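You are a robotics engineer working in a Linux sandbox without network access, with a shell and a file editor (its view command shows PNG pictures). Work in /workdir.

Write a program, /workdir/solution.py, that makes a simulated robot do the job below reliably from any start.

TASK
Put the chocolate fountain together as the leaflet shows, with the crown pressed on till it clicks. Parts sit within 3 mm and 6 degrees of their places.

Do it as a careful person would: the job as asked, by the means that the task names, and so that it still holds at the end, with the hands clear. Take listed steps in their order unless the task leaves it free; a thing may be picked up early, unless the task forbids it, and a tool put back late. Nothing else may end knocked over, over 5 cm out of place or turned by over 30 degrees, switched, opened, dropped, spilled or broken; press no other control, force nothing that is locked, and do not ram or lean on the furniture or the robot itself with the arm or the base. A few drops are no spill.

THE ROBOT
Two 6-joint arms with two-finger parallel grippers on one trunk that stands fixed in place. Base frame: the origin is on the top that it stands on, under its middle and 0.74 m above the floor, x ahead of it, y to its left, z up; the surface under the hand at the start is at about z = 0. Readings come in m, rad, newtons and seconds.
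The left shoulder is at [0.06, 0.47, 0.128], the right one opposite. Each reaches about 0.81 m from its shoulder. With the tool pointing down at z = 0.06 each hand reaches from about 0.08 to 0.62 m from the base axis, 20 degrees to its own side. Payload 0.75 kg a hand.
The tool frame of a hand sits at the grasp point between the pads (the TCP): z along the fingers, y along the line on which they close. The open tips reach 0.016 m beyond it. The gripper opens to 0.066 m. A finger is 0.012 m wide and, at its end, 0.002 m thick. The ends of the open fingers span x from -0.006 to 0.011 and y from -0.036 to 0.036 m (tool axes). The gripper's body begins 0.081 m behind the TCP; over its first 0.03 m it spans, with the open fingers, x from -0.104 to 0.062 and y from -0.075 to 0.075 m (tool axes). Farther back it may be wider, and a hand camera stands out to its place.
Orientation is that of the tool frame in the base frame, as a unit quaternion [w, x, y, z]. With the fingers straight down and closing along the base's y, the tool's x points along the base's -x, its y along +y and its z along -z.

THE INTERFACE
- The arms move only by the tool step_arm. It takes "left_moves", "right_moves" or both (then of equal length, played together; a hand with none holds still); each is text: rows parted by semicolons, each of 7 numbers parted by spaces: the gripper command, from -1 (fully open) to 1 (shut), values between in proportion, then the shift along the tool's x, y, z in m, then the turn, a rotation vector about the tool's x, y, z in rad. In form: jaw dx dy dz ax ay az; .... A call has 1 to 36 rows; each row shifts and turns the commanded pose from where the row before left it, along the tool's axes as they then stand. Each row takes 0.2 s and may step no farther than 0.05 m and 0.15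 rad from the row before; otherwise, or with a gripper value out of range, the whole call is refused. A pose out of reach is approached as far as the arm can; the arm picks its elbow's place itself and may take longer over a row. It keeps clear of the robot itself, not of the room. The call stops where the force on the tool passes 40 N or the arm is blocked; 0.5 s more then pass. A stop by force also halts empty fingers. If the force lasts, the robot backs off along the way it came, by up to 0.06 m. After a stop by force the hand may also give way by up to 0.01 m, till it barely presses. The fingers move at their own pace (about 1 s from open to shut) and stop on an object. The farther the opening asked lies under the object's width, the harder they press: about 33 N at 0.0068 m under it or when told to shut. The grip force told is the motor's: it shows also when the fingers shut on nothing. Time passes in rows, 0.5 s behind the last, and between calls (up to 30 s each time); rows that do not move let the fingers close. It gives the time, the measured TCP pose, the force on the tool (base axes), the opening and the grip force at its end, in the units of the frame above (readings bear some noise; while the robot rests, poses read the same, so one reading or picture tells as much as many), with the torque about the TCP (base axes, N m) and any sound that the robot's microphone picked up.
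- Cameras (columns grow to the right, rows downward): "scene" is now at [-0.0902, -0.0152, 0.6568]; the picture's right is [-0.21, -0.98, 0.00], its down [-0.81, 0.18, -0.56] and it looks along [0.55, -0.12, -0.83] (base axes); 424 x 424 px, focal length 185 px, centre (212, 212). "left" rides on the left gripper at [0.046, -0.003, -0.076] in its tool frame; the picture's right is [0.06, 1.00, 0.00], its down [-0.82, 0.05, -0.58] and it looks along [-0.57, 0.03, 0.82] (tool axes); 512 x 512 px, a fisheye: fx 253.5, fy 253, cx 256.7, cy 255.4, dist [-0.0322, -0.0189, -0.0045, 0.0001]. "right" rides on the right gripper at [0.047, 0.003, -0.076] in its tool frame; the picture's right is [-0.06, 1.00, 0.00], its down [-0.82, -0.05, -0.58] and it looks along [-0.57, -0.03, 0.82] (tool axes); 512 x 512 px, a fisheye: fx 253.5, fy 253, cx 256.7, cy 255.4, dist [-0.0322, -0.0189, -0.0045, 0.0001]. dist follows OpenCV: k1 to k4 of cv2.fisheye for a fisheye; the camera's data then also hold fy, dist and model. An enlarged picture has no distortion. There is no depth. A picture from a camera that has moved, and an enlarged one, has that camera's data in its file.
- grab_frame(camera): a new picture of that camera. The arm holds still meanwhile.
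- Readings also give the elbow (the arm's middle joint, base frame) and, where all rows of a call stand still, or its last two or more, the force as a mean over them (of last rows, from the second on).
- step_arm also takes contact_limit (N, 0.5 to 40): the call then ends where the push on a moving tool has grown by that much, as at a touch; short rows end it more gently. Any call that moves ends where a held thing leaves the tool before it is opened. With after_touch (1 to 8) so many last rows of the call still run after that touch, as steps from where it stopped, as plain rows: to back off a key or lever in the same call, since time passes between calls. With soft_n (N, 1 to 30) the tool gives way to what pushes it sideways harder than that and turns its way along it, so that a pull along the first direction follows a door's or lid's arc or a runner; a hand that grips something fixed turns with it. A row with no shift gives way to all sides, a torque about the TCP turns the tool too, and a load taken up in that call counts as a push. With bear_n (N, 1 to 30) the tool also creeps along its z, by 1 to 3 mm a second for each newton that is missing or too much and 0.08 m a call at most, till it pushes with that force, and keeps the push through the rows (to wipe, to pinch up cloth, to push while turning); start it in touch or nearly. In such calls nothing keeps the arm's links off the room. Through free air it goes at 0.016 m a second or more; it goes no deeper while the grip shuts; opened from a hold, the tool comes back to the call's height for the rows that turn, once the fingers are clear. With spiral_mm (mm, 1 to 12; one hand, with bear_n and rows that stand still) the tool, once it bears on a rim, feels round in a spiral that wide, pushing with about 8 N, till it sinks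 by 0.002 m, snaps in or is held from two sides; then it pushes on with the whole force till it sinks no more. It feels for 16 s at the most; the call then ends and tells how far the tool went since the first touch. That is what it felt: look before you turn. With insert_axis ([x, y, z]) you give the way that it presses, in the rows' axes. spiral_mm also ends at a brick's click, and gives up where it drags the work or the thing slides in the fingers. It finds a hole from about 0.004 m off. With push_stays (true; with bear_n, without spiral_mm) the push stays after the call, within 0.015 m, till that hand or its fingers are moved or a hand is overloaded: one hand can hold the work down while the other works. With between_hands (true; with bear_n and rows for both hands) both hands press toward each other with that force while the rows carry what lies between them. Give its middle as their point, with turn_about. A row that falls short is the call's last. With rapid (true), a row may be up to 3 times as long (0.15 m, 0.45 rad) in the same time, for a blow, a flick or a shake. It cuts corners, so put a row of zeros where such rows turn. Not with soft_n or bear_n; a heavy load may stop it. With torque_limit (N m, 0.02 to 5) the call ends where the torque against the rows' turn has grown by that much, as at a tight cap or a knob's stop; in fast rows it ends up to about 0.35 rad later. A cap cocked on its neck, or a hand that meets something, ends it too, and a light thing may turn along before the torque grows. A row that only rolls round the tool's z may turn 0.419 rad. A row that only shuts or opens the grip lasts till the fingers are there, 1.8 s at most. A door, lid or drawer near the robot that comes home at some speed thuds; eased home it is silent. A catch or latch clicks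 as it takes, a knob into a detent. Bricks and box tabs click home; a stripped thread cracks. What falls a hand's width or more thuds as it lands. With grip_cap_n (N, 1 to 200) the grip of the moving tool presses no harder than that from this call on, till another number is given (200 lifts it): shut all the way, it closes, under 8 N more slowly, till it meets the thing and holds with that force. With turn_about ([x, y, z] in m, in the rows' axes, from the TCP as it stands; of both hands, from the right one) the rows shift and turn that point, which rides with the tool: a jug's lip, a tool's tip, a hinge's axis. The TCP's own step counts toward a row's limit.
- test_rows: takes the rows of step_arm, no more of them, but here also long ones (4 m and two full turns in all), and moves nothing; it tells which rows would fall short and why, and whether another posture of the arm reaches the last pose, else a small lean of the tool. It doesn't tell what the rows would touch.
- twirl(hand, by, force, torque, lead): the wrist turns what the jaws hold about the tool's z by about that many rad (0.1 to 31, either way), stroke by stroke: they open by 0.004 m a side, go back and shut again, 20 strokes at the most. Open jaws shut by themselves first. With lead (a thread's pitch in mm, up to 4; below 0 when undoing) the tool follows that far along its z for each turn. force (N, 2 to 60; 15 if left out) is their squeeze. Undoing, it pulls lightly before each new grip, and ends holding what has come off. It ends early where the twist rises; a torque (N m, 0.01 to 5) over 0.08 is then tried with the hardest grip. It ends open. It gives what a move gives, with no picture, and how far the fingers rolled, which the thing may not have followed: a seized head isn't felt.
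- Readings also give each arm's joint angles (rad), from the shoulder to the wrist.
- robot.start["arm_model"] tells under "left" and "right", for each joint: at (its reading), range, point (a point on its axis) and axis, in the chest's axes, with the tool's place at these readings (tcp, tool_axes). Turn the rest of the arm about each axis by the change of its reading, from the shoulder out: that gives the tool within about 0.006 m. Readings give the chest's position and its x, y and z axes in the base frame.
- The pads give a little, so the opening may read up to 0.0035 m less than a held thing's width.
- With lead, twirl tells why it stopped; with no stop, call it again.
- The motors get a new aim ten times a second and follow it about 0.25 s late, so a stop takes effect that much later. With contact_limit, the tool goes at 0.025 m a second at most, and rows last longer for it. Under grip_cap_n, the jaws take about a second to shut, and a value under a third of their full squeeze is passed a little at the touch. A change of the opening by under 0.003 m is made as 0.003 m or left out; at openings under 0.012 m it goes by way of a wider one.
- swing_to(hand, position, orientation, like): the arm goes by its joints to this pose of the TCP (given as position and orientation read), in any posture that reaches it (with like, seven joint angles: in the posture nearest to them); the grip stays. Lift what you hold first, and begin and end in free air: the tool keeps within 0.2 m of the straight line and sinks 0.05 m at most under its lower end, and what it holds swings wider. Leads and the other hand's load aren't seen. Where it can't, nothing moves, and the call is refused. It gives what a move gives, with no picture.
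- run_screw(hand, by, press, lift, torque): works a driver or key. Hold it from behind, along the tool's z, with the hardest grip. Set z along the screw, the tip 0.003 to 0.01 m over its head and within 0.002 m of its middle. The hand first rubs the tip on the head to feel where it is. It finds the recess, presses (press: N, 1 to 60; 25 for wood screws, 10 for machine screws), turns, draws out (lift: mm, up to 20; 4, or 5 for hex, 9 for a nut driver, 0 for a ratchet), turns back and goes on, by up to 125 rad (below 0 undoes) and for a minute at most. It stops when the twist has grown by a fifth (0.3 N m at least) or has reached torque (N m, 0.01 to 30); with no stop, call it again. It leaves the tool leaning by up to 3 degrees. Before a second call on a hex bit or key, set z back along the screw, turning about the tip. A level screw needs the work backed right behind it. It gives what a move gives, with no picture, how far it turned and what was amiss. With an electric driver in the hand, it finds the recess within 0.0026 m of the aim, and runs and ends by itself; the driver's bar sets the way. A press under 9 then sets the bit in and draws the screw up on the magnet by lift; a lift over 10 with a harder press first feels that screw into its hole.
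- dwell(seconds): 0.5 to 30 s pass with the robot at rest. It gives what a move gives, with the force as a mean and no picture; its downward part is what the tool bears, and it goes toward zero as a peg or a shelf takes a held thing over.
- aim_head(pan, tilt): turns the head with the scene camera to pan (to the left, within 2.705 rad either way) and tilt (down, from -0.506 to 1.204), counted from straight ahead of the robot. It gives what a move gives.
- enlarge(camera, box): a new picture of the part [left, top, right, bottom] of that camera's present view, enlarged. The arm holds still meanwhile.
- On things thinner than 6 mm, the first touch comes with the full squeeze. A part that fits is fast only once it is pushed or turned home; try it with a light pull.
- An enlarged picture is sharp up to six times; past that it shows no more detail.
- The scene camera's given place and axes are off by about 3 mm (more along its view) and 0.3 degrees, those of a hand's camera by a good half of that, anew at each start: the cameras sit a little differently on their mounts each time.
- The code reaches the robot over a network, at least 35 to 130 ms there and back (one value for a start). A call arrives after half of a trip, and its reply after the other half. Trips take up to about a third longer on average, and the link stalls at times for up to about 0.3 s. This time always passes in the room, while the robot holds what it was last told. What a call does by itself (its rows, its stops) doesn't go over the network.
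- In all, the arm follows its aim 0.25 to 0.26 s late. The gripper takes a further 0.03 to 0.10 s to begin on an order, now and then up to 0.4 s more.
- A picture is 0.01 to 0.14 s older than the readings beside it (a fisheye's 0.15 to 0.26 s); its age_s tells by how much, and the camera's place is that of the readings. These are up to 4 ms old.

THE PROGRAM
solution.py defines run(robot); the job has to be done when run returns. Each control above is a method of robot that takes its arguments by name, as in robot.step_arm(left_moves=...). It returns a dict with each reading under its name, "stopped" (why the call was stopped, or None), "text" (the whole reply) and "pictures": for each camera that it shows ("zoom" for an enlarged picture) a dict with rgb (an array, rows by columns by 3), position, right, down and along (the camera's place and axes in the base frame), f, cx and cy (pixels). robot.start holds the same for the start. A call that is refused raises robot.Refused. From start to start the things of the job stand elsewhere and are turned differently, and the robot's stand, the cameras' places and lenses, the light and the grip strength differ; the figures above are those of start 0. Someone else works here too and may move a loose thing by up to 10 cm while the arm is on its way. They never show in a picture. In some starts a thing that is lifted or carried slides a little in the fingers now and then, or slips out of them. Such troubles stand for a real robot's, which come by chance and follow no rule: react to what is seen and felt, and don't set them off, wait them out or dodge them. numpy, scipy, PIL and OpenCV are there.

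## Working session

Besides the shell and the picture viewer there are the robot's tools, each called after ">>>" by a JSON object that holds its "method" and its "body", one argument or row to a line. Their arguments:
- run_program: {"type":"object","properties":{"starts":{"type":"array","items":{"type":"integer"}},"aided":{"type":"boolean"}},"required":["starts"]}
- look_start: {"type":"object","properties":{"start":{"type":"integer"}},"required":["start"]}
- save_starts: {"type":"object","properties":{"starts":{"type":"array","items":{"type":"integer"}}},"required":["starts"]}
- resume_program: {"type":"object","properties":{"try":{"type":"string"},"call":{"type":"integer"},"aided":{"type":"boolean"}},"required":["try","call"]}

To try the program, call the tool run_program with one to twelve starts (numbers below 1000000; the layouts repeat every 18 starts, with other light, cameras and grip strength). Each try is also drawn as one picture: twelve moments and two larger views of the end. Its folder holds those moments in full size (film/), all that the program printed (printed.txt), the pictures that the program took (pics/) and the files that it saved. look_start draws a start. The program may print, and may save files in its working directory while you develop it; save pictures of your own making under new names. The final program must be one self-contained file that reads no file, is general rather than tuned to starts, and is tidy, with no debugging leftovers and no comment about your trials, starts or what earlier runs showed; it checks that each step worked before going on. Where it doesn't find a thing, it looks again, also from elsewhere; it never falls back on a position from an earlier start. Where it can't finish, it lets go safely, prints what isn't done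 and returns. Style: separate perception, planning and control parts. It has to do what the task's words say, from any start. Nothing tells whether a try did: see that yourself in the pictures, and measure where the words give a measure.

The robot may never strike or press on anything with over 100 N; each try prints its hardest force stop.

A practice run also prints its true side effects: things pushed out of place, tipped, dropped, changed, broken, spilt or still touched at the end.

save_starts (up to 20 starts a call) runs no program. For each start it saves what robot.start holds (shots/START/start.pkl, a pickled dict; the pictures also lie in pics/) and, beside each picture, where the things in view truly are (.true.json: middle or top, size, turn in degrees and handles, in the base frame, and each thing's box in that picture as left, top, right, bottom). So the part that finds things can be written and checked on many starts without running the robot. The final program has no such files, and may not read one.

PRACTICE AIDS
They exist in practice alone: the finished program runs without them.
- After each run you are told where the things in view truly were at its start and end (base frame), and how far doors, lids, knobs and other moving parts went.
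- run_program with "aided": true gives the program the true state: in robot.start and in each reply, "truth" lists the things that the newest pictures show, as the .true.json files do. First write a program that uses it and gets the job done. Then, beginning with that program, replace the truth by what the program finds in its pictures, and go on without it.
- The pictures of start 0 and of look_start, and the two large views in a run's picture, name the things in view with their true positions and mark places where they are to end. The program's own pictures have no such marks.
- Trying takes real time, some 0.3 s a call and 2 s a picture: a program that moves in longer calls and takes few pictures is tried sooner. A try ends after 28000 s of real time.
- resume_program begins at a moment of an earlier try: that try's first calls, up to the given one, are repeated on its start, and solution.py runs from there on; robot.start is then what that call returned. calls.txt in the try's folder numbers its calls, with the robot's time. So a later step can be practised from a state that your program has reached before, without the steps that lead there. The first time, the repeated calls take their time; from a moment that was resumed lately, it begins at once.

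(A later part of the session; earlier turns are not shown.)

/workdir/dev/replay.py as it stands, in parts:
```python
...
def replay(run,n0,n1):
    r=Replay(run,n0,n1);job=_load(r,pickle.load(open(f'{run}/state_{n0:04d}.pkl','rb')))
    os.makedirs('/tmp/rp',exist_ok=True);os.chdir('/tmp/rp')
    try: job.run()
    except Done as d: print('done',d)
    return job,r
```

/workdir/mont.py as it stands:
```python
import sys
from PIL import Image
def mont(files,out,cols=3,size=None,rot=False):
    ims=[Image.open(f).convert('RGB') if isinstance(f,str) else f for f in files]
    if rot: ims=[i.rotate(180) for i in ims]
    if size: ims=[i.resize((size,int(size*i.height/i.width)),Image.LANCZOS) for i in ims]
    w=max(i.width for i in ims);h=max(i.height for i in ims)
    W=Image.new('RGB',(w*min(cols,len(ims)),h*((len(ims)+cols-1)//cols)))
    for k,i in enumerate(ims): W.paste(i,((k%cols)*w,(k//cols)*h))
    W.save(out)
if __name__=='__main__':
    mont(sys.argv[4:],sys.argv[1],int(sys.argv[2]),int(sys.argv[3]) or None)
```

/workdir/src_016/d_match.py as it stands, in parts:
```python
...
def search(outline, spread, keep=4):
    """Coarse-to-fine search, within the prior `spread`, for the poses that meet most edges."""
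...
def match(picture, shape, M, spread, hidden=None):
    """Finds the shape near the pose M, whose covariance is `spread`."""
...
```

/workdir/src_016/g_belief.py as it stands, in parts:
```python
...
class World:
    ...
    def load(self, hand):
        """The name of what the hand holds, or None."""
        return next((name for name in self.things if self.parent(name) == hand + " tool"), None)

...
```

```bash
cd /workdir; awk -F'[][]' '$2>=478 && $2<=520' runs/016_start7/trace.txt | cut -c1-150 | head -70
```

```text
[478]       fit scene small tier  sup 0.61 len 880 share 0.77 surprise 0.2 scale 1.8 [-0.01 -0.04  0.01  0.03 -0.    0.  ]
[478] SEARCH scene small tier [ 0.26 -0.25  0.66  0.15] True [484.53 -69.67   0.  ] lean 0 on None cpu 11
[478] == fetch small tier left tips 25 tilt 45 bearing 280 t 1112
[479]     jaw left 0.063 0.0631 0.0
[480] TRUTH small tier [0.483, -0.068, 0.018] -> [0.462, -0.131, 0.018] tilt 0
[480]     move left 1 dq [-59.91  76.33 -38.63 -44.22 -41.85  66.55] miss [-0.   -0.41  0.6  -0.68  0.01  0.7 ] [-2.21  0.28  1.4 ] F [-3.2, 1.9, -1.2
[481]       fit scene basin  sup 0.78 len 2390 share 0.70 surprise 0.7 scale 2.0 [-0.16  0.05  0.4  -0.02 -0.01  0.  ]
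[481]       fit scene middle tier  sup 0.61 len 1290 share 0.73 surprise 0.2 scale 2.2 [-0.02 -0.01  0.04  0.01  0.01 -0.  ]
[481]       fit scene large tier  sup 0.78 len 1205 share 0.48 surprise 0.3 scale 2.1 [0.1  0.05 0.15 0.01 0.01 0.  ]
[481]       fit scene tower  sup 0.60 len 815 share 0.38 surprise 0.2 scale 2.2 [-0.    0.03 -0.04 -0.   -0.01 -0.  ]
[481]       fit scene base  sup 0.72 len 320 share 0.11 surprise 0.5 scale 2.0 [ 0.05 -0.09 -0.04 -0.01 -0.    0.  ]
[481]       fit scene auger  sup 0.72 len 145 share 0.08 surprise 0.1 scale 2.3 [-0.    0.    0.01 -0.    0.01 -0.  ]
[482]       fit left small tier  sup 0.05 len 2145 share 1.00 surprise 1.3 scale 3.9 [-0.69 -0.38  3.16 -0.15 -0.08  0.02]
[482]       fit left small tier LEAP sup 0.09 len 2110 share 1.00 surprise 2.6 scale 4.1 [-28.5    5.09  -1.44  -0.02   0.19  -0.09]
[482] SETBACK the small tier is not where it was
[482] == abandon small tier  t 1123
[483]     move left 1 dq [ 60.04 -75.71  37.76  45.1   41.93 -67.22] miss [ 0.35  0.1  -0.16  0.2  -0.09 -0.12] [0.09 2.21 0.8 ] F [-1.3, 1.9, -1.2]
[484]       fit scene basin  sup 0.79 len 2415 share 0.70 surprise 0.8 scale 2.1 [-0.22  0.16  0.3  -0.01 -0.02  0.  ]
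[484]       fit scene middle tier  sup 0.62 len 1310 share 0.73 surprise 0.2 scale 2.3 [-0.03 -0.03 -0.04 -0.01 -0.01 -0.  ]
[484]       fit scene large tier  sup 0.78 len 1225 share 0.48 surprise 0.2 scale 2.2 [0.08 0.03 0.1  0.   0.01 0.  ]
[484]       fit scene tower  sup 0.58 len 835 share 0.38 surprise 0.1 scale 2.3 [-0.04  0.02 -0.02  0.    0.01 -0.  ]
[484]       fit scene base  sup 0.74 len 300 share 0.10 surprise 0.3 scale 2.0 [ 0.05 -0.06 -0.03 -0.01 -0.    0.  ]
[484]       fit scene auger  sup 0.78 len 145 share 0.08 surprise 0.0 scale 2.3 [-0.01  0.   -0.   -0.    0.    0.  ]
[485]       fit scene basin  sup 0.83 len 1655 share 0.59 surprise 0.8 scale 2.3 [-0.14  0.19  0.33 -0.02 -0.02  0.  ]
[485]       fit scene middle tier  sup 0.60 len 1430 share 0.73 surprise 0.3 scale 2.5 [ 0.11 -0.06  0.05  0.    0.01  0.  ]
[485]       fit scene large tier  sup 0.79 len 1345 share 0.48 surprise 0.3 scale 2.4 [0.11 0.04 0.16 0.01 0.02 0.  ]
[485]       fit scene tower  sup 0.64 len 1160 share 0.43 surprise 0.2 scale 2.5 [-0.03  0.02  0.   -0.01  0.02 -0.  ]
[485]       fit scene auger  sup 0.73 len 280 share 0.13 surprise 0.1 scale 2.5 [ 0.01  0.01 -0.01  0.02 -0.    0.  ]
[485]       fit scene base  sup 0.68 len 90 share 0.03 surprise 0.4 scale 2.2 [ 0.03 -0.09 -0.03 -0.01 -0.   -0.  ]
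[485] == inspect middle tier True [0.43 0.05 0.18]
[486]       fit scene basin  sup 0.79 len 2415 share 0.70 surprise 0.7 scale 2.1 [-0.22  0.13  0.28 -0.01 -0.02  0.  ]
[486]       fit scene middle tier  sup 0.61 len 1310 share 0.73 surprise 0.1 scale 2.3 [-0.02 -0.02 -0.02 -0.   -0.   -0.  ]
[486]       fit scene large tier  sup 0.78 len 1225 share 0.48 surprise 0.2 scale 2.2 [0.08 0.04 0.1  0.   0.01 0.  ]
[486]       fit scene tower  sup 0.58 len 835 share 0.38 surprise 0.2 scale 2.3 [-0.03  0.03 -0.03 -0.    0.01 -0.  ]
[486]       fit scene base  sup 0.74 len 300 share 0.10 surprise 0.3 scale 2.0 [ 0.04 -0.06 -0.01 -0.01 -0.    0.  ]
[486]       fit scene auger  sup 0.76 len 145 share 0.08 surprise 0.1 scale 2.3 [-0.01  0.01  0.   -0.01  0.01 -0.  ]
[487]       fit scene leaflet  sup 0.83 len 1245 share 1.00 surprise 1.3 scale 0.9 [ 0.97  0.32 -0.66  0.01  0.   -0.02]
[488]       fit scene small tier  sup 0.01 len 860 share 0.75 surprise 0.5 scale 1.9 [-0.32 -0.05 -0.09  0.    0.   -0.  ]
[488]       fit scene small tier LEAP sup 0.03 len 575 share 0.50 surprise 1.6 scale 1.9 [-13.09 -11.53  -0.01   0.     0.    -0.  ]
[489]       fit scene block  sup 0.52 len 1095 share 1.00 surprise 0.4 scale 1.9 [-0.    0.19 -0.14  0.02 -0.01  0.02]
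[489]       fit scene block LEAP sup 0.52 len 1095 share 1.00 surprise 0.2 scale 1.9 [-0.07  0.24 -0.05  0.02 -0.01  0.05]
[490]       fit scene crown  sup 0.71 len 940 share 1.00 surprise 0.1 scale 1.9 [-0.   -0.06  0.03  0.01  0.01 -0.  ]
[491]       fit scene guide  sup 0.75 len 720 share 1.00 surprise 0.1 scale 2.1 [-0.01 -0.06 -0.02  0.   -0.    0.  ]
[496]       fit scene small tier  sup 0.16 len 1260 share 0.77 surprise 1.7 scale 2.6 [ 0.36 -0.55 -1.76 -0.48  0.63 -0.  ]
[496]       fit scene small tier  sup 0.10 len 1665 share 0.99 surprise 2.3 scale 2.8 [ 0.93 -0.25 -0.84 -1.02 -2.97 -0.  ]
[496]       fit scene small tier  sup 0.30 len 700 share 0.83 surprise 0.8 scale 1.1 [ 0.7   0.5  -1.25 -2.02 -0.29 -0.  ]
[496]       fit scene small tier  sup 0.17 len 205 share 0.41 surprise 3.3 scale 1.1 [-8.05  1.08 12.9  -0.86  0.07 -0.  ]
[496]       fit scene small tier  sup 0.15 len 160 share 0.26 surprise 1.0 scale 1.0 [ 2.98 -3.25  0.09 -0.   -0.   -0.01]
[496]       fit scene small tier  sup 0.37 len 710 share 0.84 surprise 3.4 scale 1.1 [ 0.64  8.89 -1.98 -8.33 -0.24 -0.  ]
[496]       fit scene small tier  sup 0.20 len 400 share 0.79 surprise 2.2 scale 1.1 [ 1.59 -3.64 -3.02  6.    0.03 -0.  ]
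[496]       fit scene small tier  sup 0.22 len 450 share 0.91 surprise 0.2 scale 1.1 [-0.42 -0.06  0.65  0.4   0.02  0.  ]
[496] SEARCH scene small tier [ 0.28 -0.27  0.68  0.13] False  cpu 10
[509]       fit scene small tier  sup 0.15 len 1255 share 0.77 surprise 1.4 scale 2.6 [ 0.75  0.8  -0.58  1.38 -0.64 -0.01]
[509]       fit scene small tier  sup 0.09 len 1635 share 0.98 surprise 2.4 scale 2.8 [ 0.97 -0.43 -0.85 -1.07 -3.09 -0.  ]
[509]       fit scene small tier  sup 0.49 len 905 share 0.94 surprise 1.7 scale 1.6 [ 0.69  1.25 -1.03  1.55 -1.19  0.01]
[509]       fit scene small tier  sup 0.37 len 700 share 0.84 surprise 0.6 scale 1.1 [ 0.21 -1.49 -0.22 -1.13 -0.37 -0.  ]
[509]       fit scene small tier  sup 0.17 len 185 share 0.30 surprise 2.5 scale 1.0 [-2.74 10.93 -0.21  0.02  0.01  0.04]
[509]       fit scene small tier  sup 0.40 len 920 share 0.92 surprise 1.3 scale 1.6 [ 0.28 -0.32 -0.36 -1.96 -0.85 -0.  ]
[509]       fit scene small tier  sup 0.18 len 435 share 1.00 surprise 0.4 scale 0.9 [-0.03  1.2  -0.21  1.22  0.06  0.01]
[509]       fit scene small tier  sup 0.20 len 325 share 0.64 surprise 2.4 scale 1.1 [ 0.63 -6.03 -1.4   6.15 -0.02 -0.01]
[510]       fit scene small tier  sup 0.58 len 1975 share 0.96 surprise 1.2 scale 2.8 [ 0.01  0.3  -0.02  0.25 -0.43  0.  ]
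[510] SEARCH scene small tier [-0.12 -0.7   0.74  0.7 ] True [-68.53 436.41  37.24] lean 125 on None cpu 76
[510] SETBACK neither hand can get at the small tier
[511]       fit scene basin  sup 0.79 len 2390 share 0.70 surprise 0.7 scale 2.0 [-0.21  0.07  0.41 -0.02 -0.01  0.  ]
[511]       fit scene middle tier  sup 0.61 len 1295 share 0.74 surprise 0.2 scale 2.2 [-0.03 -0.02  0.03 -0.   -0.01 -0.  ]
[511]       fit scene large tier  sup 0.78 len 1205 share 0.48 surprise 0.3 scale 2.1 [0.12 0.05 0.18 0.   0.01 0.  ]
[511]       fit scene tower  sup 0.60 len 815 share 0.38 surprise 0.2 scale 2.2 [-0.    0.03 -0.04 -0.   -0.   -0.  ]
[511]       fit scene base  sup 0.74 len 315 share 0.11 surprise 0.3 scale 2.0 [ 0.03 -0.07 -0.03 -0.01 -0.   -0.  ]
[511]       fit scene auger  sup 0.73 len 145 share 0.08 surprise 0.1 scale 2.3 [-0.  0.  0. -0.  0. -0.]
[512]       fit scene basin  sup 0.83 len 1650 share 0.59 surprise 0.7 scale 2.3 [-0.17  0.21  0.32 -0.01 -0.02  0.  ]
```

```bash
cd /workdir; ls runs/016_start15/o_06[01]* runs/016_start12/o_01[3456]*; python mont.py pics/m.png 3 500 runs/016_start7/o_0510_scene.jpg runs/016_start7/o_0488_scene.jpg runs/016_start15/o_0610_scene.jpg runs/016_start12/o_0144_scene.jpg runs/016_start12/o_016[0-2]_right.jpg
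```

```text
runs/016_start12/o_0130_scene.jpg
runs/016_start12/o_0131_scene.jpg
runs/016_start12/o_0132_scene.jpg
runs/016_start12/o_0133_scene.jpg
runs/016_start12/o_0134_scene.jpg
runs/016_start12/o_0135_scene.jpg
runs/016_start12/o_0136_scene.jpg
runs/016_start12/o_0137_scene.jpg
runs/016_start12/o_0142_scene.jpg
runs/016_start12/o_0143_scene.jpg
runs/016_start12/o_0144_scene.jpg
runs/016_start12/o_0145_scene.jpg
runs/016_start12/o_0148_scene.jpg
runs/016_start12/o_0149_scene.jpg
runs/016_start12/o_0150_right.jpg
runs/016_start12/o_0151_right.jpg
runs/016_start12/o_0153_right.jpg
runs/016_start12/o_0158_right.jpg
runs/016_start12/o_0168_scene.jpg
runs/016_start12/o_0169_scene.jpg
runs/016_start15/o_0600_scene.jpg
runs/016_start15/o_0609_scene.jpg
runs/016_start15/o_0610_scene.jpg
runs/016_start15/o_0612_scene.jpg
runs/016_start15/o_0613_left.jpg
runs/016_start15/o_0615_scene.jpg
runs/016_start15/o_0616_scene.jpg
runs/016_start15/o_0617_scene.jpg
runs/016_start15/o_0618_scene.jpg
runs/016_start15/o_0619_scene.jpgTraceback (most recent call last):
  File "/workdir/mont.py", line 12, in <module>
    mont(sys.argv[4:],sys.argv[1],int(sys.argv[2]),int(sys.argv[3]) or None)
    ~~~~^^^^^^^^^^^^^^^^^^^^^^^^^^^^^^^^^^^^^^^^^^^^^^^^^^^^^^^^^^^^^^^^^^^^
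  File "/workdir/mont.py", line 4, in mont
    ims=[Image.open(f).convert('RGB') if isinstance(f,str) else f for f in files]
         ~~~~~~~~~~^^^
    fp = builtins.open(filename, "rb")
FileNotFoundError: [Errno 2] No such file or directory: 'runs/016_start12/o_016[0-2]_right.jpg'
```

View /workdir/pics/m.png

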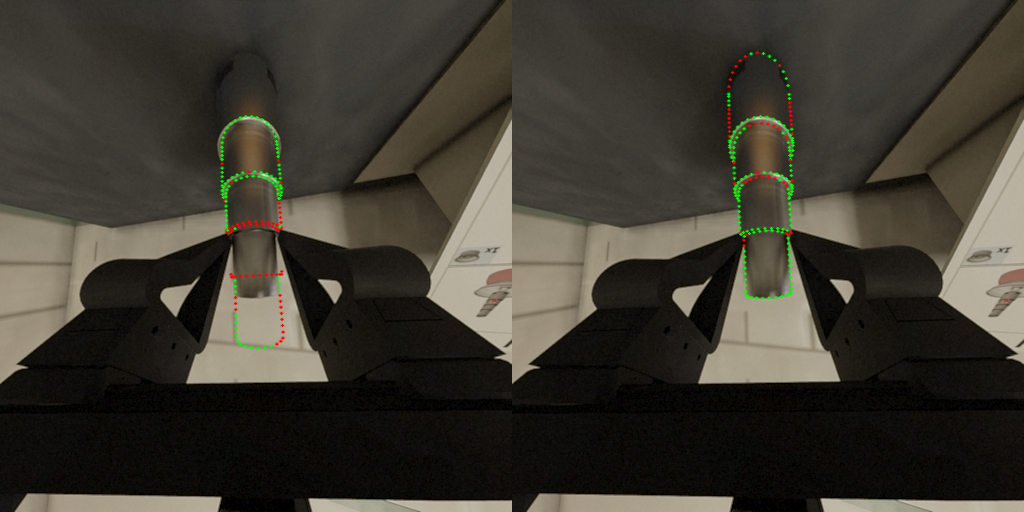

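```bash
cd /workdir; python mont.py pics/m.png 3 500 runs/016_start7/o_0510_scene.jpg runs/016_start7/o_0488_scene.jpg runs/016_start15/o_0610_scene.jpg runs/016_start12/o_0144_scene.jpg runs/016_start12/o_0150_right.jpg runs/016_start12/o_0158_right.jpg; awk -F'[][]' '$2>=143 && $2<=200' runs/016_start12/trace.txt | grep -v "fit scene \(large\|midd\|small\|leaf\|crown\|guide\|tower\|base\|basin\)" | cut -c1-150 | head -70
```

```text
[143]       fit scene auger  sup 0.56 len 1805 share 0.96 surprise 4.9 scale 2.1 [-0.28  1.87 -5.59 -0.47 -0.01  0.32]
[143]       fit scene auger  sup 0.38 len 1930 share 1.00 surprise 0.2 scale 2.1 [ 0.02 -0.02 -0.28  0.04  0.05  0.07]
[143]       fit scene auger  sup 0.46 len 1965 share 1.00 surprise 0.3 scale 2.1 [ 0.02 -0.04 -0.07  0.09 -0.04 -0.3 ]
[143]       fit scene auger  sup 0.54 len 1855 share 1.00 surprise 3.8 scale 2.1 [ 2.53  0.41  4.41  0.04 -0.54 -0.32]
[144]       fit scene auger  sup 0.57 len 1815 share 0.96 surprise 0.7 scale 2.1 [-0.06  0.37 -0.24  0.14  0.03  0.01]
[144] SEARCH scene auger [ 0.18 -0.32  0.58  0.08] True [ 393.52 -130.73    9.61] lean 0 on block cpu 3
[145]   turn scene base 5.0 -> 5.1 94.0
[145] == fetch auger right tips 132 tilt 40 bearing 340 t 347
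[146]     jaw right 0.034 0.0339 0.1
[147]     move right 1 dq [ 65.21  26.25   6.32   2.63 -49.05  -0.59] miss [-0.02  0.09  0.12  0.25 -0.09 -0.24] [-0.28  0.19 -1.28] F [0.2, 0.3, -0.5
[150]       fit right auger  sup 0.55 len 2065 share 0.95 surprise 0.7 scale 2.6 [ 0.22 -0.81 -1.07  0.07 -0.13  0.02]
[150]       fit right block  sup 0.69 len 875 share 0.93 surprise 1.5 scale 2.3 [-0.46  1.04  1.26  0.15 -0.07 -0.07]
[151]       fit right auger  sup 0.56 len 2390 share 0.95 surprise 0.6 scale 3.0 [ 0.18 -0.15 -0.28 -0.   -0.03  0.  ]
[151]       fit right block  sup 0.73 len 760 share 0.90 surprise 0.5 scale 2.7 [-0.15  0.09  0.35 -0.01 -0.    0.02]
[152]     move right 2 dq [-0.03  7.13 -0.52  0.01 -6.87 -0.33] miss [-0.03  0.13 -0.14 -0.26 -0.37  0.19] [1.71 0.66 0.78] F [3.2, 2.1, 0.7]
[153]       fit right auger  sup 0.56 len 2080 share 0.95 surprise 0.6 scale 2.7 [ 0.24 -0.2  -0.55 -0.02 -0.03  0.04]
[153]       fit right block  sup 0.76 len 620 share 0.89 surprise 1.4 scale 2.3 [-0.51  0.39  0.81 -0.03  0.06 -0.06]
[154]     move right 2 dq [ 0.11  5.87 -1.34  0.58 -4.16 -0.61] miss [ 0.24 -0.2   0.01 -0.39  0.28  0.47] [-1.69  0.4   0.93] F [0.1, -1.1, -2.4]
[155]     move right 1 dq [ 0.    0.2   0.   -0.87 -0.31  1.2 ] miss [ 0.05  0.06  0.06 -0.38  0.35  0.65] [-0.77 -0.9  -1.74] F [-1.6, -1.1, -1.8]
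[156]     move right 1 dq [ 0.    0.    0.    0.12 -0.57 -0.31] miss [-0.05  0.01 -0.05  0.99 -0.2  -0.68] [-0.18  1.25  0.78] F [0.0, -1.1, -2.0]
[157]     move right 1 dq [ 0.    0.    0.   -0.74  0.29  0.35] miss [ 0.01  0.    0.03 -0.11  0.11  0.09] [-0.28 -0.32 -0.48] F [0.2, -2.0, -0.2]
[158]       fit right auger  sup 0.55 len 1170 share 0.96 surprise 1.4 scale 1.4 [ 1.07 -0.78  0.35 -0.05 -0.01 -0.02]
[158]       fit right auger LEAP sup 0.58 len 1165 share 0.95 surprise 0.2 scale 1.4 [ 2.06 -1.43  0.06 -0.31 -0.34  0.54]
[158]       fit right block  sup 0.71 len 500 share 0.92 surprise 1.7 scale 1.2 [ 0.73 -0.13  0.12 -0.07 -0.22  0.13]
[159]     move right 1 dq [ 0.    0.    0.    0.   -0.42  0.  ] miss [ 0.05  0.01 -0.01  0.76 -0.25 -0.27] [-0.53  1.52  0.65] F [-1.1, 0.6, -1.3]
[160]     move right 1 dq [ 0.    0.    0.   -0.96  0.26  0.51] miss [ 0.03  0.02 -0.14  0.39  0.64 -0.33] [-1.35 -0.07 -0.64] F [-0.8, 0.3, -1.7]
[161]     move right 1 dq [ 0.    0.    0.   -0.57 -0.36  0.56] miss [-0.1  -0.05  0.06  0.12  0.16 -0.1 ] [-0.09 -0.95 -0.41] F [-0.3, -0.8, -2.2]
[162]     move right 1 dq [ 0.    0.1   0.    0.42 -0.35 -0.61] miss [ 0.09  0.08 -0.13 -0.49 -0.06  0.59] [0.52 0.62 0.38] F [1.9, -0.6, -1.1]
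[163]     jaw right 0 0.0172 28.1
[163] SETBACK the fingers have not got the auger
[163] == abandon auger  t 372
[165]     jaw right 0.024 0.0242 0.1
[166]     move right 3 dq [ -0.11 -13.25   2.36  -0.17  10.89   0.16] miss [ 0.04 -0.17  0.21 -0.31 -0.23  0.47] [-0.1  -0.55  0.25] F [0.0, -2.4, -2.
[167]     move right 1 dq [-65.23 -26.01  -6.99  -1.67  50.21  -1.28] miss [-0.17 -0.35 -0.22  0.28 -0.   -0.82] [-0.71  0.59  2.8 ] F [-1.3, -1.8, 1.
[169] == inspect basin True [0.41 0.07 0.06]
[175]       fit scene auger  sup 0.59 len 1635 share 0.95 surprise 1.3 scale 2.1 [-0.25  0.36 -0.42 -0.01  0.01  0.02]
[175]       fit scene block  sup 0.65 len 1045 share 0.95 surprise 1.3 scale 1.9 [-0.13  0.41 -0.03  0.01  0.   -0.03]
[176]       fit scene auger  sup 0.56 len 1795 share 0.95 surprise 0.2 scale 2.1 [ 0.05  0.04 -0.02  0.01  0.    0.03]
[176]       fit scene block  sup 0.70 len 945 share 0.95 surprise 0.6 scale 1.9 [-0.06  0.21  0.09 -0.01  0.   -0.01]
[184]       fit scene auger  sup 0.07 len 2120 share 1.00 surprise 1.0 scale 2.8 [-1.5   1.22  0.26  0.73  1.16 -0.2 ]
[184]       fit scene auger  sup 0.06 len 2210 share 1.00 surprise 0.9 scale 2.8 [ 1.19  1.29 -0.28  0.73 -0.71 -0.03]
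[184]       fit scene auger  sup 0.06 len 2200 share 1.00 surprise 0.9 scale 2.8 [ 1.09 -1.37 -0.06 -0.68 -0.71 -0.08]
[184]       fit scene auger  sup 0.09 len 2135 share 1.00 surprise 1.4 scale 2.8 [-1.13 -0.82 -1.07  0.    0.66 -0.07]
[184]       fit scene auger  sup 0.06 len 2175 share 1.00 surprise 0.6 scale 2.9 [-0.88  0.7   0.19  0.44  0.7  -0.07]
[184]       fit scene auger  sup 0.05 len 2260 share 1.00 surprise 0.6 scale 2.9 [ 0.73  0.87  0.12  0.69 -0.42 -0.13]
[184]       fit scene auger  sup 0.06 len 2265 share 1.00 surprise 1.3 scale 2.9 [ 2.43 -0.79 -0.58 -0.47 -1.42 -0.01]
[184]       fit scene auger  sup 0.06 len 2195 share 1.00 surprise 1.5 scale 2.9 [-0.8  -2.05 -1.15 -0.89  0.36 -0.5 ]
[185]       fit scene auger  sup 0.55 len 1805 share 0.96 surprise 4.6 scale 2.1 [-0.34  1.9  -5.31 -0.3   0.02  0.25]
[185]       fit scene auger  sup 0.54 len 1840 share 0.96 surprise 1.9 scale 2.1 [-1.98 -0.18 -1.52 -0.2   1.95  0.05]
[185]       fit scene auger  sup 0.46 len 1965 share 1.00 surprise 0.3 scale 2.1 [ 0.05  0.14  0.23  0.1  -0.05 -0.3 ]
[185]       fit scene auger  sup 0.55 len 1875 share 1.00 surprise 4.1 scale 2.1 [ 1.76  0.22  4.94 -0.06  0.1  -0.36]
[186]       fit scene auger  sup 0.56 len 1875 share 1.00 surprise 0.7 scale 2.1 [-0.15 -0.06  0.4  -0.02  0.1  -0.07]
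[186] SEARCH scene auger [ 0.19 -0.33  0.59  0.07] True [ 395.23 -131.18   18.  ] lean 0 on block cpu 3
[187]   turn scene base 5.1 -> 1.9 94.0
[187] == fetch auger right tips 132 tilt 40 bearing 100 t 405
[188]     jaw right 0.034 0.0339 0.0
[189]     move right 1 dq [ 48.67  33.99  -3.29  36.02 -30.23 -58.44] miss [ 0.03  0.17 -0.17  0.08 -0.21  0.03] [1.27 0.86 0.26] F [2.6, -0.1, -0.8]
[192]       fit right auger  sup 0.53 len 2270 share 1.00 surprise 2.0 scale 2.6 [-1.38 -1.03  4.1  -0.15 -0.24 -0.12]
[192]       fit right auger LEAP sup 0.56 len 2280 share 1.00 surprise 1.6 scale 2.6 [ -1.5   -0.63   3.08   0.09  -0.18 -16.14]
[192]       fit right block  sup 0.87 len 500 share 0.87 surprise 3.2 scale 2.3 [-0.13 -1.52 -2.53 -0.14  0.32 -0.26]
[193]       fit right auger  sup 0.51 len 2575 share 1.00 surprise 0.6 scale 3.0 [ 0.01 -0.15  0.33  0.02 -0.01 -0.12]
[193]       fit right auger LEAP sup 0.49 len 2585 share 1.00 surprise 0.3 scale 3.0 [-0.02 -0.16  0.19 -0.12 -0.02 -3.18]
[193]       fit right block  sup 0.87 len 480 share 0.84 surprise 1.3 scale 2.6 [ 0.29 -0.02 -0.72  0.06  0.03 -0.02]
[194]     move right 2 dq [ 4.19  4.4   0.61 -0.29 -6.58  1.22] miss [-0.12  0.17  0.3   0.18  0.44 -0.27] [-1.73 -1.07 -3.55] F [-2.7, -2.5, -3.0]
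[195]     move right 1 dq [ 0.14 -0.32  0.    0.   -0.84  0.23] miss [-0.08 -0.04  0.05  0.14  0.06 -0.03] [-0.09 -0.35  0.11] F [-4.0, -2.5, -3.3]
[196]       fit right auger  sup 0.49 len 2295 share 1.00 surprise 0.6 scale 2.7 [-0.01 -0.57  0.1  -0.04 -0.02 -0.16]
[196]       fit right auger LEAP sup 0.47 len 2320 share 1.00 surprise 0.7 scale 2.7 [ 0.04 -1.19 -0.52 -0.63 -0.13 -8.05]
[196]       fit right block  sup 0.87 len 475 share 0.86 surprise 1.3 scale 2.3 [ 0.4   0.   -0.78  0.04  0.    0.01]
[197]     move right 2 dq [ 2.46  4.58 -0.3   1.11 -4.8  -0.93] miss [ 0.21 -0.02 -0.08  0.22 -0.25  0.3 ] [-0.29  1.91  1.27] F [0.0, 0.9, 0.0]
[198]     move right 1 dq [ 0.    0.    0.   -0.92  0.11  0.67] miss [ 0.   -0.01 -0.05  0.3   0.14 -0.5 ] [-0.5   0.62  0.67] F [-1.6, -1.4, -0.8]
```

View /workdir/pics/m.png

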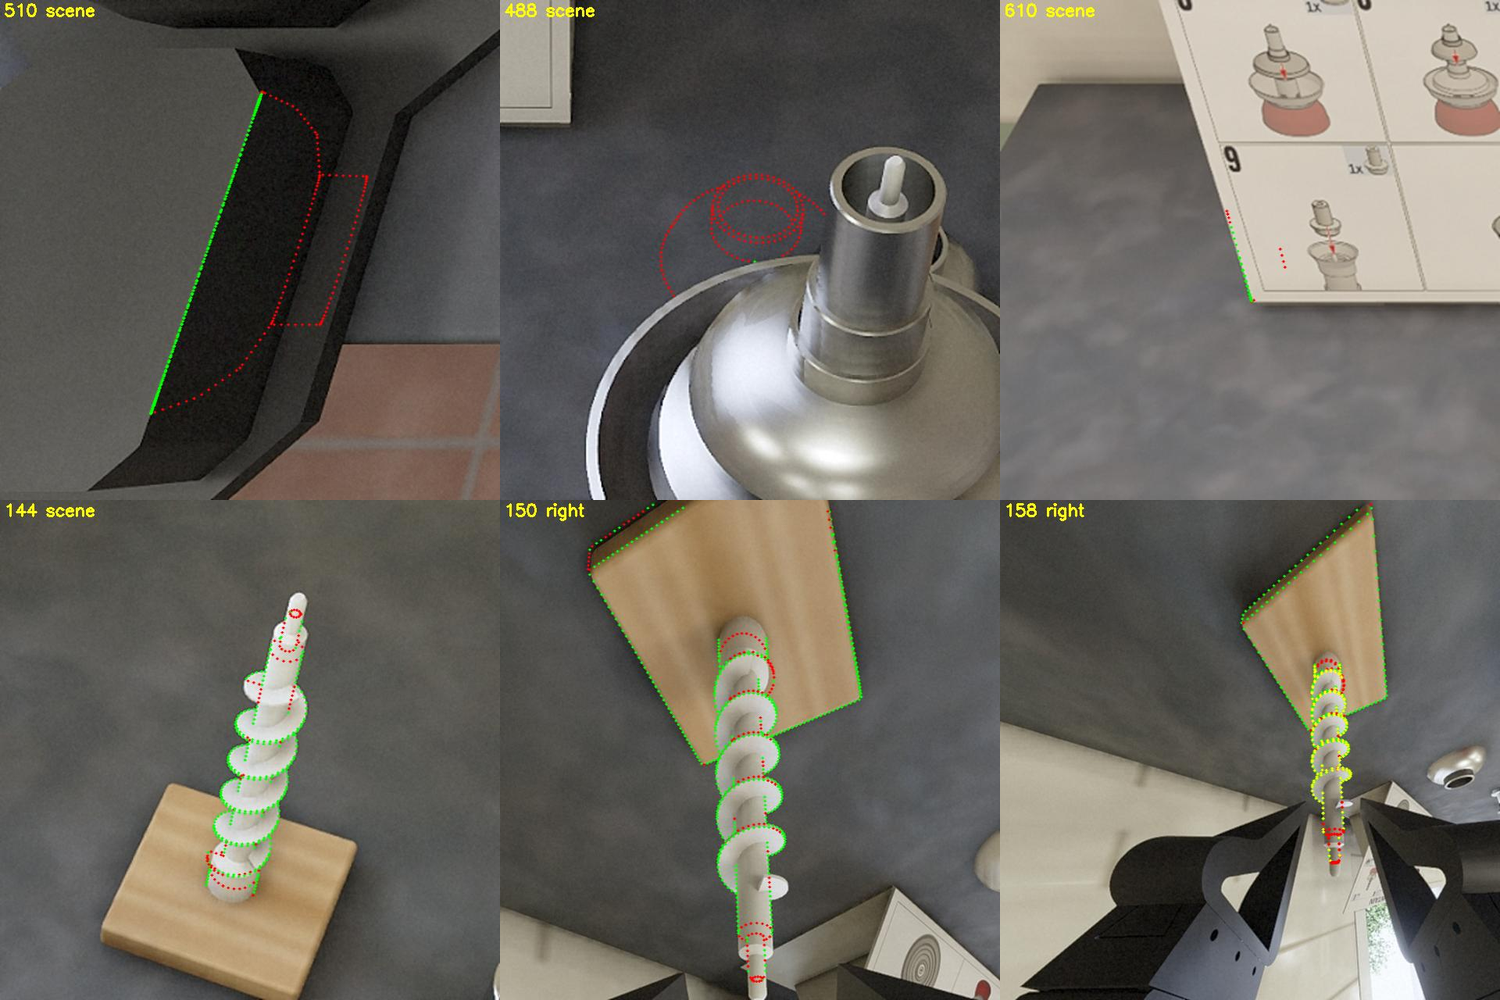

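```bash
cd /workdir; cat > dev/tt.py <<'E'
import sys,pickle
log=pickle.load(open(sys.argv[1]+'/log.pkl','rb'));name=sys.argv[2];a,b=int(sys.argv[3]),int(sys.argv[4]);last=None
for e in log[a:b]:
    for t in e['reply'].get('truth',[]):
        if t['name']==name:
            v=(t['centre'],t.get('yaw'),t.get('tilt'),t.get('foot_top_z'))
            if v!=last: print(e['n'],*v)
            last=v
E
python dev/tt.py runs/016_start12 auger 90 470 | cut -c1-100 | head -70; python dev/tt.py runs/016_start12 "drying peg" 90 200
```

```text
91 [0.393, -0.132, 0.098] -113.0 0 [0.014, 0.182]
117 [0.392, -0.132, 0.098] -113.0 0 [0.014, 0.182]
118 [0.391, -0.13, 0.138] -113.0 0 [0.054, 0.222]
120 [0.391, -0.132, 0.098] -152.0 0 [0.014, 0.182]
163 [0.392, -0.133, 0.098] -152.0 0 [0.014, 0.182]
164 [0.392, -0.132, 0.098] -152.0 1 [0.014, 0.182]
165 [0.391, -0.132, 0.098] -153.0 0 [0.014, 0.182]
205 [0.391, -0.132, 0.137] -153.0 0 [0.053, 0.221]
207 [0.168, -0.013, 0.207] -125.0 1 [0.123, 0.292]
210 [0.168, -0.013, 0.208] -125.0 1 [0.124, 0.292]
213 [0.168, -0.013, 0.209] -125.0 1 [0.124, 0.293]
218 [0.168, -0.013, 0.209] -125.0 1 [0.125, 0.293]
219 [0.164, -0.01, 0.208] -120.0 1 [0.123, 0.292]
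220 [0.165, -0.012, 0.206] -121.0 0 [0.122, 0.29]
224 [0.165, -0.012, 0.199] -120.0 0 [0.115, 0.283]
225 [0.165, -0.011, 0.191] -120.0 0 [0.107, 0.275]
226 [0.166, -0.012, 0.185] -119.0 0 [0.101, 0.269]
230 [0.165, -0.01, 0.185] -119.0 1 [0.1, 0.269]
231 [0.165, -0.01, 0.185] -118.0 1 [0.1, 0.269]
237 [0.166, -0.011, 0.185] -117.0 0 [0.101, 0.269]
238 [0.166, -0.011, 0.185] -118.0 1 [0.101, 0.269]
239 [0.165, -0.01, 0.185] -118.0 1 [0.1, 0.269]
240 [0.165, -0.01, 0.185] -117.0 1 [0.1, 0.269]
245 [0.166, -0.011, 0.185] -114.0 0 [0.1, 0.269]
246 [0.166, -0.01, 0.185] -114.0 1 [0.1, 0.269]
247 [0.165, -0.01, 0.185] -113.0 1 [0.1, 0.269]
253 [0.165, -0.012, 0.185] -120.0 0 [0.101, 0.269]
254 [0.166, -0.011, 0.185] -120.0 0 [0.101, 0.269]
255 [0.165, -0.012, 0.185] -120.0 1 [0.101, 0.269]
256 [0.165, -0.012, 0.185] -119.0 1 [0.101, 0.269]
257 [0.164, -0.011, 0.186] -120.0 0 [0.102, 0.27]
258 [0.165, -0.011, 0.186] -120.0 0 [0.101, 0.27]
259 [0.165, -0.01, 0.185] -120.0 1 [0.1, 0.269]
260 [0.165, -0.011, 0.185] -120.0 1 [0.101, 0.269]
261 [0.166, -0.01, 0.185] -119.0 1 [0.1, 0.269]
262 [0.165, -0.01, 0.185] -120.0 1 [0.1, 0.269]
266 [0.166, -0.01, 0.185] -111.0 1 [0.1, 0.269]
267 [0.166, -0.011, 0.185] -110.0 0 [0.1, 0.269]
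271 [0.165, -0.01, 0.184] -111.0 1 [0.1, 0.269]
272 [0.165, -0.009, 0.184] -111.0 1 [0.1, 0.269]
273 [0.165, -0.009, 0.184] -110.0 1 [0.1, 0.269]
274 [0.165, -0.01, 0.184] -110.0 1 [0.1, 0.269]
278 [0.166, -0.011, 0.185] -122.0 0 [0.101, 0.269]
282 [0.166, -0.011, 0.185] -123.0 0 [0.101, 0.269]
283 [0.165, -0.011, 0.185] -123.0 0 [0.101, 0.269]
284 [0.165, -0.011, 0.185] -123.0 1 [0.101, 0.269]
285 [0.165, -0.011, 0.185] -122.0 1 [0.101, 0.269]
287 [0.167, -0.014, 0.194] -122.0 1 [0.11, 0.278]
288 [0.165, -0.013, 0.206] -122.0 1 [0.121, 0.29]
289 [0.166, -0.013, 0.206] -122.0 1 [0.122, 0.29]
290 [0.166, -0.013, 0.206] -122.0 1 [0.122, 0.291]
291 [0.393, -0.135, 0.123] -141.0 1 [0.039, 0.208]
293 [0.393, -0.135, 0.124] -141.0 1 [0.039, 0.208]
294 [0.393, -0.134, 0.125] -141.0 1 [0.041, 0.21]
299 [0.39, -0.131, 0.126] -140.0 0 [0.042, 0.21]
300 [0.391, -0.132, 0.117] -140.0 0 [0.033, 0.201]
301 [0.391, -0.131, 0.11] -140.0 0 [0.026, 0.194]
305 [0.392, -0.132, 0.102] -139.0 0 [0.018, 0.186]
307 [0.392, -0.131, 0.098] -139.0 0 [0.014, 0.182]
308 [0.392, -0.131, 0.098] -140.0 0 [0.014, 0.182]
309 [0.391, -0.132, 0.098] -139.0 0 [0.014, 0.182]
310 [0.392, -0.131, 0.098] -140.0 0 [0.014, 0.182]
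312 [0.392, -0.132, 0.098] -140.0 0 [0.014, 0.182]
317 [0.391, -0.131, 0.103] -139.0 1 [0.019, 0.187]
318 [0.392, -0.132, 0.102] -139.0 0 [0.018, 0.186]
320 [0.392, -0.13, 0.098] -139.0 0 [0.014, 0.182]
321 [0.392, -0.13, 0.098] -138.0 0 [0.014, 0.182]
322 [0.393, -0.13, 0.098] -138.0 0 [0.014, 0.182]
323 [0.392, -0.131, 0.098] -138.0 0 [0.014, 0.182]
330 [0.392, -0.129, 0.103] -138.0 1 [0.018, 0.187]
91 [0.393, -0.132, 0.015] -113.0 0 [0.0, 0.029]
118 [0.391, -0.132, 0.015] -113.0 0 [0.0, 0.029]
120 [0.392, -0.132, 0.015] -113.0 0 [0.0, 0.029]
```

```bash
cd /workdir; cat > dev/st3.py <<'E'
import re,glob,sys,numpy as np
for d in sorted(glob.glob(sys.argv[1])):
    part=None;last=None;out=[];stage=''
    for l in open(d+'/trace.txt'):
        m=re.search(r'== fetch (.*) (left|right) tips',l)
        if m: part=m.group(1);last=None
        m=re.search(r'== (\w+) ',l)
        if m: stage=m.group(1)
        if 'left the tool' in l or 'slipped' in l: out.append(f'{part} OUT in {stage} '+re.search(r'row \d+|$',l).group(0))
        m=re.search(r'hold \[(.*?)\] \[(.*?)\]',l)
        if m:
            v=np.array((m.group(1)+' '+m.group(2)).split(),float);dv=v-(last if last is not None else 0*v)
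            if np.linalg.norm(dv[[0,2]])>(2.5 if last is not None else 3.5) or abs(dv[4])>3: out.append(f'{part} {stage} {dv[[0,2,4]].round(1)}')
            last=v
    print(d[5:],out)
E
python dev/st3.py 'runs/01[456]_*' | cut -c1-330
```

```text
014_start1 ['basin OUT in carry row 5', 'auger carry [-1.6  2.2  1.1]', 'tower lift [11.5 10.1  0. ]', 'tower carry [ 2.8  3.7 -3. ]', 'large tier carry [ 2.4  2.1 -2.9]']
014_start3 []
014_start4 ['crown insert [ 1.1 -3.3  0.6]']
014_start5 ['large tier OUT in lift row 7', 'crown carry [ 0.6 -3.7 -2. ]']
014_start6 ['large tier OUT in lift row 6', 'large tier OUT in lift row 6', 'guide carry [ 2.3  2.7 -1.3]']
014_start8 []
015_start10 ['auger carry [-1.4  2.1  0.9]']
015_start11 ['auger carry [ 1.  -2.8 -0.9]']
015_start12 ['tower lift [16.  14.6 -0.4]', 'tower insert [4.1 3.3 0.2]']
015_start13 []
015_start14 ['tower lift [-5.8  2.3 -4.8]', 'tower carry [-0.7  2.5  2. ]', 'tower carry [ 3.3  1.2 -7.6]']
015_start15 ['middle tier OUT in lift row 9']
015_start16 []
015_start17 ['basin carry [1.8 6.6 1.6]', 'guide carry [ 1.9  2.9 -0.8]']
015_start18 ['small tier carry [ 2.8  2.6 -0.1]', 'crown insert [ 0.3 -1.   7.5]']
015_start20 ['large tier insert [2.1 1.9 0.2]', 'middle tier OUT in lift row 7', 'crown carry [ 0.3 -1.2  6.7]', 'crown insert [ 0.  -0.4  4.5]']
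015_start25 ['small tier lift [4.4 1.2 0. ]']
015_start9 []
016_start0 ['crown insert [-3.7 -3.8  1.3]']
016_start12 ['auger carry [-0.7  3.4  0.6]', 'auger insert [ 1.6 -2.7 -1.4]', 'auger insert [-0.5 -0.3  3. ]', 'auger lift [ 9.9  7.6 -0.9]', 'large tier carry [ 8.1  6.7 -3.4]', 'small tier carry [ 3.6  3.4 -0.4]', 'crown lift [  0.5   0.9 -10.9]', 'crown carry [-0.5 -0.1 -4.4]']
016_start15 ['tower lift [28.4 21.1  0. ]', 'large tier carry [2.3 3.  0.1]']
016_start2 ['tower lift [12.7  9.5 -0. ]']
016_start7 []
016_start9 ['basin carry [3.2 8.8 1.6]', 'crown insert [2.  1.9 1.2]', 'guide carry [ 1.9  2.6 -0.7]']
```

```bash
cd /workdir
cat dev/t11.py | head -50; cat src/e_arm.py; grep -h "TRUTH" runs/01[456]_*/trace.txt | grep "tilt 0" | awk '{gsub(/[][,]/,""); print}' | python -c "
import sys,re,numpy as np
for l in sys.stdin:
    m=re.match(r'(\d+) TRUTH (\D+) (\S+) (\S+) (\S+) -> (\S+) (\S+) (\S+)',l)
    if not m: continue
    v=np.array(m.groups()[2:],float);d=np.hypot(*(v[3:5]-v[:2]))
    if d>0.02 and abs(v[2]-v[5])<0.002: print(m.group(1),m.group(2),v[:2],v[3:5],round(d,3))
"
```

```text
from t10 import *
for i in map(int,sys.argv[1:]):
    w,P=true_world(i)
    for st in STEPS[:-1]: w.place(st.part,pose(UP*st.seat.rise*MM),st.seat.on)
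    t=time.time();g=P.stance('crown',[])
    if g is None: print(i,'NONE');continue
    h=g.hand;q=w.solve(h,w.pose('crown')@g.tool);r=P.route(h,w.solve(h,P.lookout('crown',g)))
    print(i,h,'tilt %.0f'%(g.tilt/DEG),'cost %.1f'%P.fetch_cost('crown',g,P.obstacles(h,w.pile('crown'))),np.round(q/DEG),r and len(r),w.pose('crown')[:3,3].round(2),'t %.1f'%(time.time()-t),flush=True)
# ======================================================================================
# The arm's kinematics
# ======================================================================================

def tool_axes(bearing, tilt, roll=0.0):
    """The tool pointing down, then raised by `tilt` towards `bearing`."""
    return about_z(bearing) @ about_y(np.pi - tilt) @ about_z(roll)


class Kinematics:
    """Joints: waist, shoulder, elbow, forearm roll, wrist pitch, wrist roll; the left arm's
    rolls are mirrored so that both arms share the same formulas."""

    USED = [0, 1, 3, 4, 5, 6]
    UPPER, FORE, HAND, KINK = np.hypot(0.3, 0.06), 0.3, 0.2, np.arctan2(0.06, 0.3)

    def __init__(self, hand, start):
        model = start["arm_model"][hand]
        self.shoulder = np.array(model["point"][1]) + start["chest position"]
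        side = np.sign(model["axis"][0][2])
        self.signs = np.array([side, 1, 1, side, 1, side])
        self.low, self.high = np.array(model["range"])[self.USED].T

    def joints(self, reading):
        return np.array(reading)[self.USED] * self.signs

    def frames(self, q):
        """Elbow, wrist and tool pose."""
        waist = about_z(q[0])
        elbow = self.shoulder + self.UPPER * (waist @ about_y(q[1] + self.KINK))[:, 2]
        forearm = waist @ about_y(q[1] + q[2])
        wrist = elbow + self.FORE * forearm[:, 2]
        R = forearm @ about_z(q[3]) @ about_y(q[4]) @ about_z(q[5])
        return elbow, wrist, pose(wrist + self.HAND * R[:, 2], R)

    def tool(self, q):
        return self.frames(q)[2]

    def links(self, q):
        """Poses of the upper arm and of the forearm."""
        waist = about_z(q[0])
        return (pose(self.shoulder, waist @ about_y(q[1])),
                pose(self.frames(q)[0], waist @ about_y(q[1] + q[2])))

    def jacobian(self, q, point=None):
        """Shift of a point on the tool, and the tool's turn, per turn of each joint."""
        elbow, wrist, T = self.frames(q)
        forearm = about_z(q[0]) @ about_y(q[1] + q[2])
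        axes = np.array([UP, forearm[:, 1], forearm[:, 1], forearm[:, 2],
                         (forearm @ about_z(q[3]))[:, 1], T[:3, 2]])
        pivots = np.array([self.shoulder, self.shoulder, elbow, wrist, wrist, wrist])
        return np.r_[np.cross(axes, (T[:3, 3] if point is None else point) - pivots).T, axes.T]

    def weight(self, q):
        """The torque of the links' weight about each joint (kg m)."""
        elbow, wrist, T = self.frames(q)
        lumps = ((1.5, elbow, 2), (1.0, wrist, 3), (1.2, T[:3, 3] - 0.13 * T[:3, 2], 6))
        return sum(-mass * self.jacobian(q, at)[2] * (np.arange(6) < borne) for mass, at, borne in lumps)

    def solve(self, T):
        """Joints that reach T with the elbow up and the wrist pitched forward, or None."""
        w = T[:3, 3] - self.HAND * T[:3, 2] - self.shoulder
        reach = np.linalg.norm(w)
        if not 0.1 < reach < self.UPPER + self.FORE:
            return None
        inner = np.arccos((self.UPPER ** 2 + reach ** 2 - self.FORE ** 2) / (2 * self.UPPER * reach))
        outer = np.arccos((self.FORE ** 2 + reach ** 2 - self.UPPER ** 2) / (2 * self.FORE * reach))
        waist, slope = np.arctan2(w[1], w[0]), np.arccos(w[2] / reach)
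        shoulder = slope - inner - self.KINK
        R = (about_z(waist) @ about_y(slope + outer)).T @ T[:3, :3]
        roll = np.arctan2(R[1, 2], R[0, 2])
        R = about_z(roll).T @ R
        return np.array([waist, shoulder, slope + outer - shoulder, roll,
                         np.arctan2(R[0, 2], R[2, 2]), np.arctan2(R[1, 0], R[1, 1])])

    def slack(self, q):
        """The least angle left before a joint's end."""
        return -1.0 if q is None else float(np.minimum(q - self.low, self.high - q).min())

    def bearing(self, point):
        return np.arctan2(*(point - self.shoulder)[1::-1])


242 large tier [ 0.183 -0.142] [ 0.083 -0.145] 0.1
377 middle tier [ 0.305 -0.432] [ 0.338 -0.517] 0.091
231 large tier [ 0.273 -0.307] [ 0.24  -0.266] 0.053
252 large tier [ 0.076 -0.21 ] [ 0.006 -0.279] 0.098
50 basin [0.205 0.141] [0.166 0.217] 0.085
379 small tier [0.475 0.078] [0.426 0.109] 0.058
43 basin [0.34  0.171] [0.307 0.122] 0.059
672 guide [0.33  0.347] [0.352 0.302] 0.05
808 guide [0.282 0.314] [0.251 0.249] 0.072
480 small tier [ 0.483 -0.068] [ 0.462 -0.131] 0.066
39 basin [0.223 0.221] [0.298 0.174] 0.089
```

```bash
cd /workdir; cat dev/t10.py; python - <<'E'
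import pickle,numpy as np
s=pickle.load(open('/workdir/shots/0/start.pkl','rb'))
print(np.degrees(s['arm_model']['left']['range']).round(0))
E
```

```text
from lib import *
def true_world(i):
    w=World(pickle.load(open(f'/workdir/shots/{i}/start.pkl','rb')));TT=truths(i)
    for n in SHAPES:
        t=TT.get(TN.get(n,n)) or dict(name='leaflet',centre=[.67,.2,0],yaw=-90,foot_top_z=[0]);w.place(n,true_pose(t))
    P=Planner(w)
    for h in HANDS: w.belief.frames[h+' joints'].q=P.rest(h)
    return w,P
def setq(w,h,q): w.belief.frames[h+' joints'].q=q
def plan(w,P,st):
    t=time.time();g=P.grasp(st,[],False);t=time.time()-t
    if not g: print('  ',st.part,'NONE');return
    h=g.hand;o=other_hand(h);t1=time.time();T=w.pose(st.part)@g.tool;fc=P.fetch_cost(st.part,g,P.obstacles(h,[st.part]))
    r1=P.route(h,w.solve(h,P.lookout(st.part,g)));qp=w.solve(h,T);setq(w,h,qp);w.gaps[h]=g.width*MM
    w.belief.attach(st.part,h+' tool');setq(w,h,w.solve(h,shifted(T,.04*UP)));yaw=P.yaw(h,st.seat)
    if yaw is None: print('  ',st.part,h,'NO YAW; spare',P.spare_seat(h));setq(w,h,P.rest(h));return
    S=P.seated(st.seat,0,yaw)@g.tool;qs=w.solve(h,S);c=P.fit_cost(h,st.seat,g.tool,g.width*MM,yaw,P.obstacles(h,other_arm=False))
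    qt=w.solve(h,shifted(S,st.seat.clear*MM*UP));r2=P.route(h,qt);setq(w,h,qt)
    avoid=w.arm(h,qs)+w.arm(h,w.solve(h,backed(S,P.APPROACH)));ac=np.arctan2(S[1,2],S[0,2])
    tg=P.seated(st.seat,(st.seat.gates[-1][0]+st.seat.mouth+4)*MM)[:3,3];v=P.viewpoint(o,tg,avoid,ac);r3=v is not None and P.route(o,v)
    vv=''
    if v is not None:
        e=apply(w.tool(o,v),w.mounts[o][:3,3])-tg;vv=f'far {np.linalg.norm(e):.2f} rise {np.arcsin(unit(e)[2])/DEG:.0f} across {abs(wrap(np.arctan2(-e[1],-e[0])-ac))/DEG:.0f}'
    w.place(st.part,pose(UP*st.seat.rise*MM),st.seat.on);setq(w,h,w.solve(h,backed(S,P.APPROACH)));r4=P.route(h,P.rest(h))
    print(f'   {st.part:11s} {h:5s} tips {g.tips} tilt {g.tilt/DEG:.0f} cost {fc:.1f} {c:.1f} pick {np.round(qp[2:5]/DEG)} fit {np.round(qs[2:5]/DEG)} routes {r1 and len(r1)} {r2 and len(r2)} {r3 and len(r3)} {r4 and len(r4)} {vv} t {t:.1f} {time.time()-t1:.1f}',flush=True)
    setq(w,h,P.rest(h));w.gaps[h]=.066
if __name__=='__main__':
  for i in map(int,sys.argv[1:]):
    w,P=true_world(i);print('start',i,'rest clearance',P.clearance('left',P.rest('left'),P.obstacles('left')))
    for st in STEPS:
        plan(w,P,st);w.place(st.part,pose(UP*st.seat.rise*MM),st.seat.on)
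[[-175.  175.]
 [-104.   70.]
 [   0.    0.]
 [   2.  178.]
 [-175.  175.]
 [-105.  126.]
 [-175.  175.]]
```

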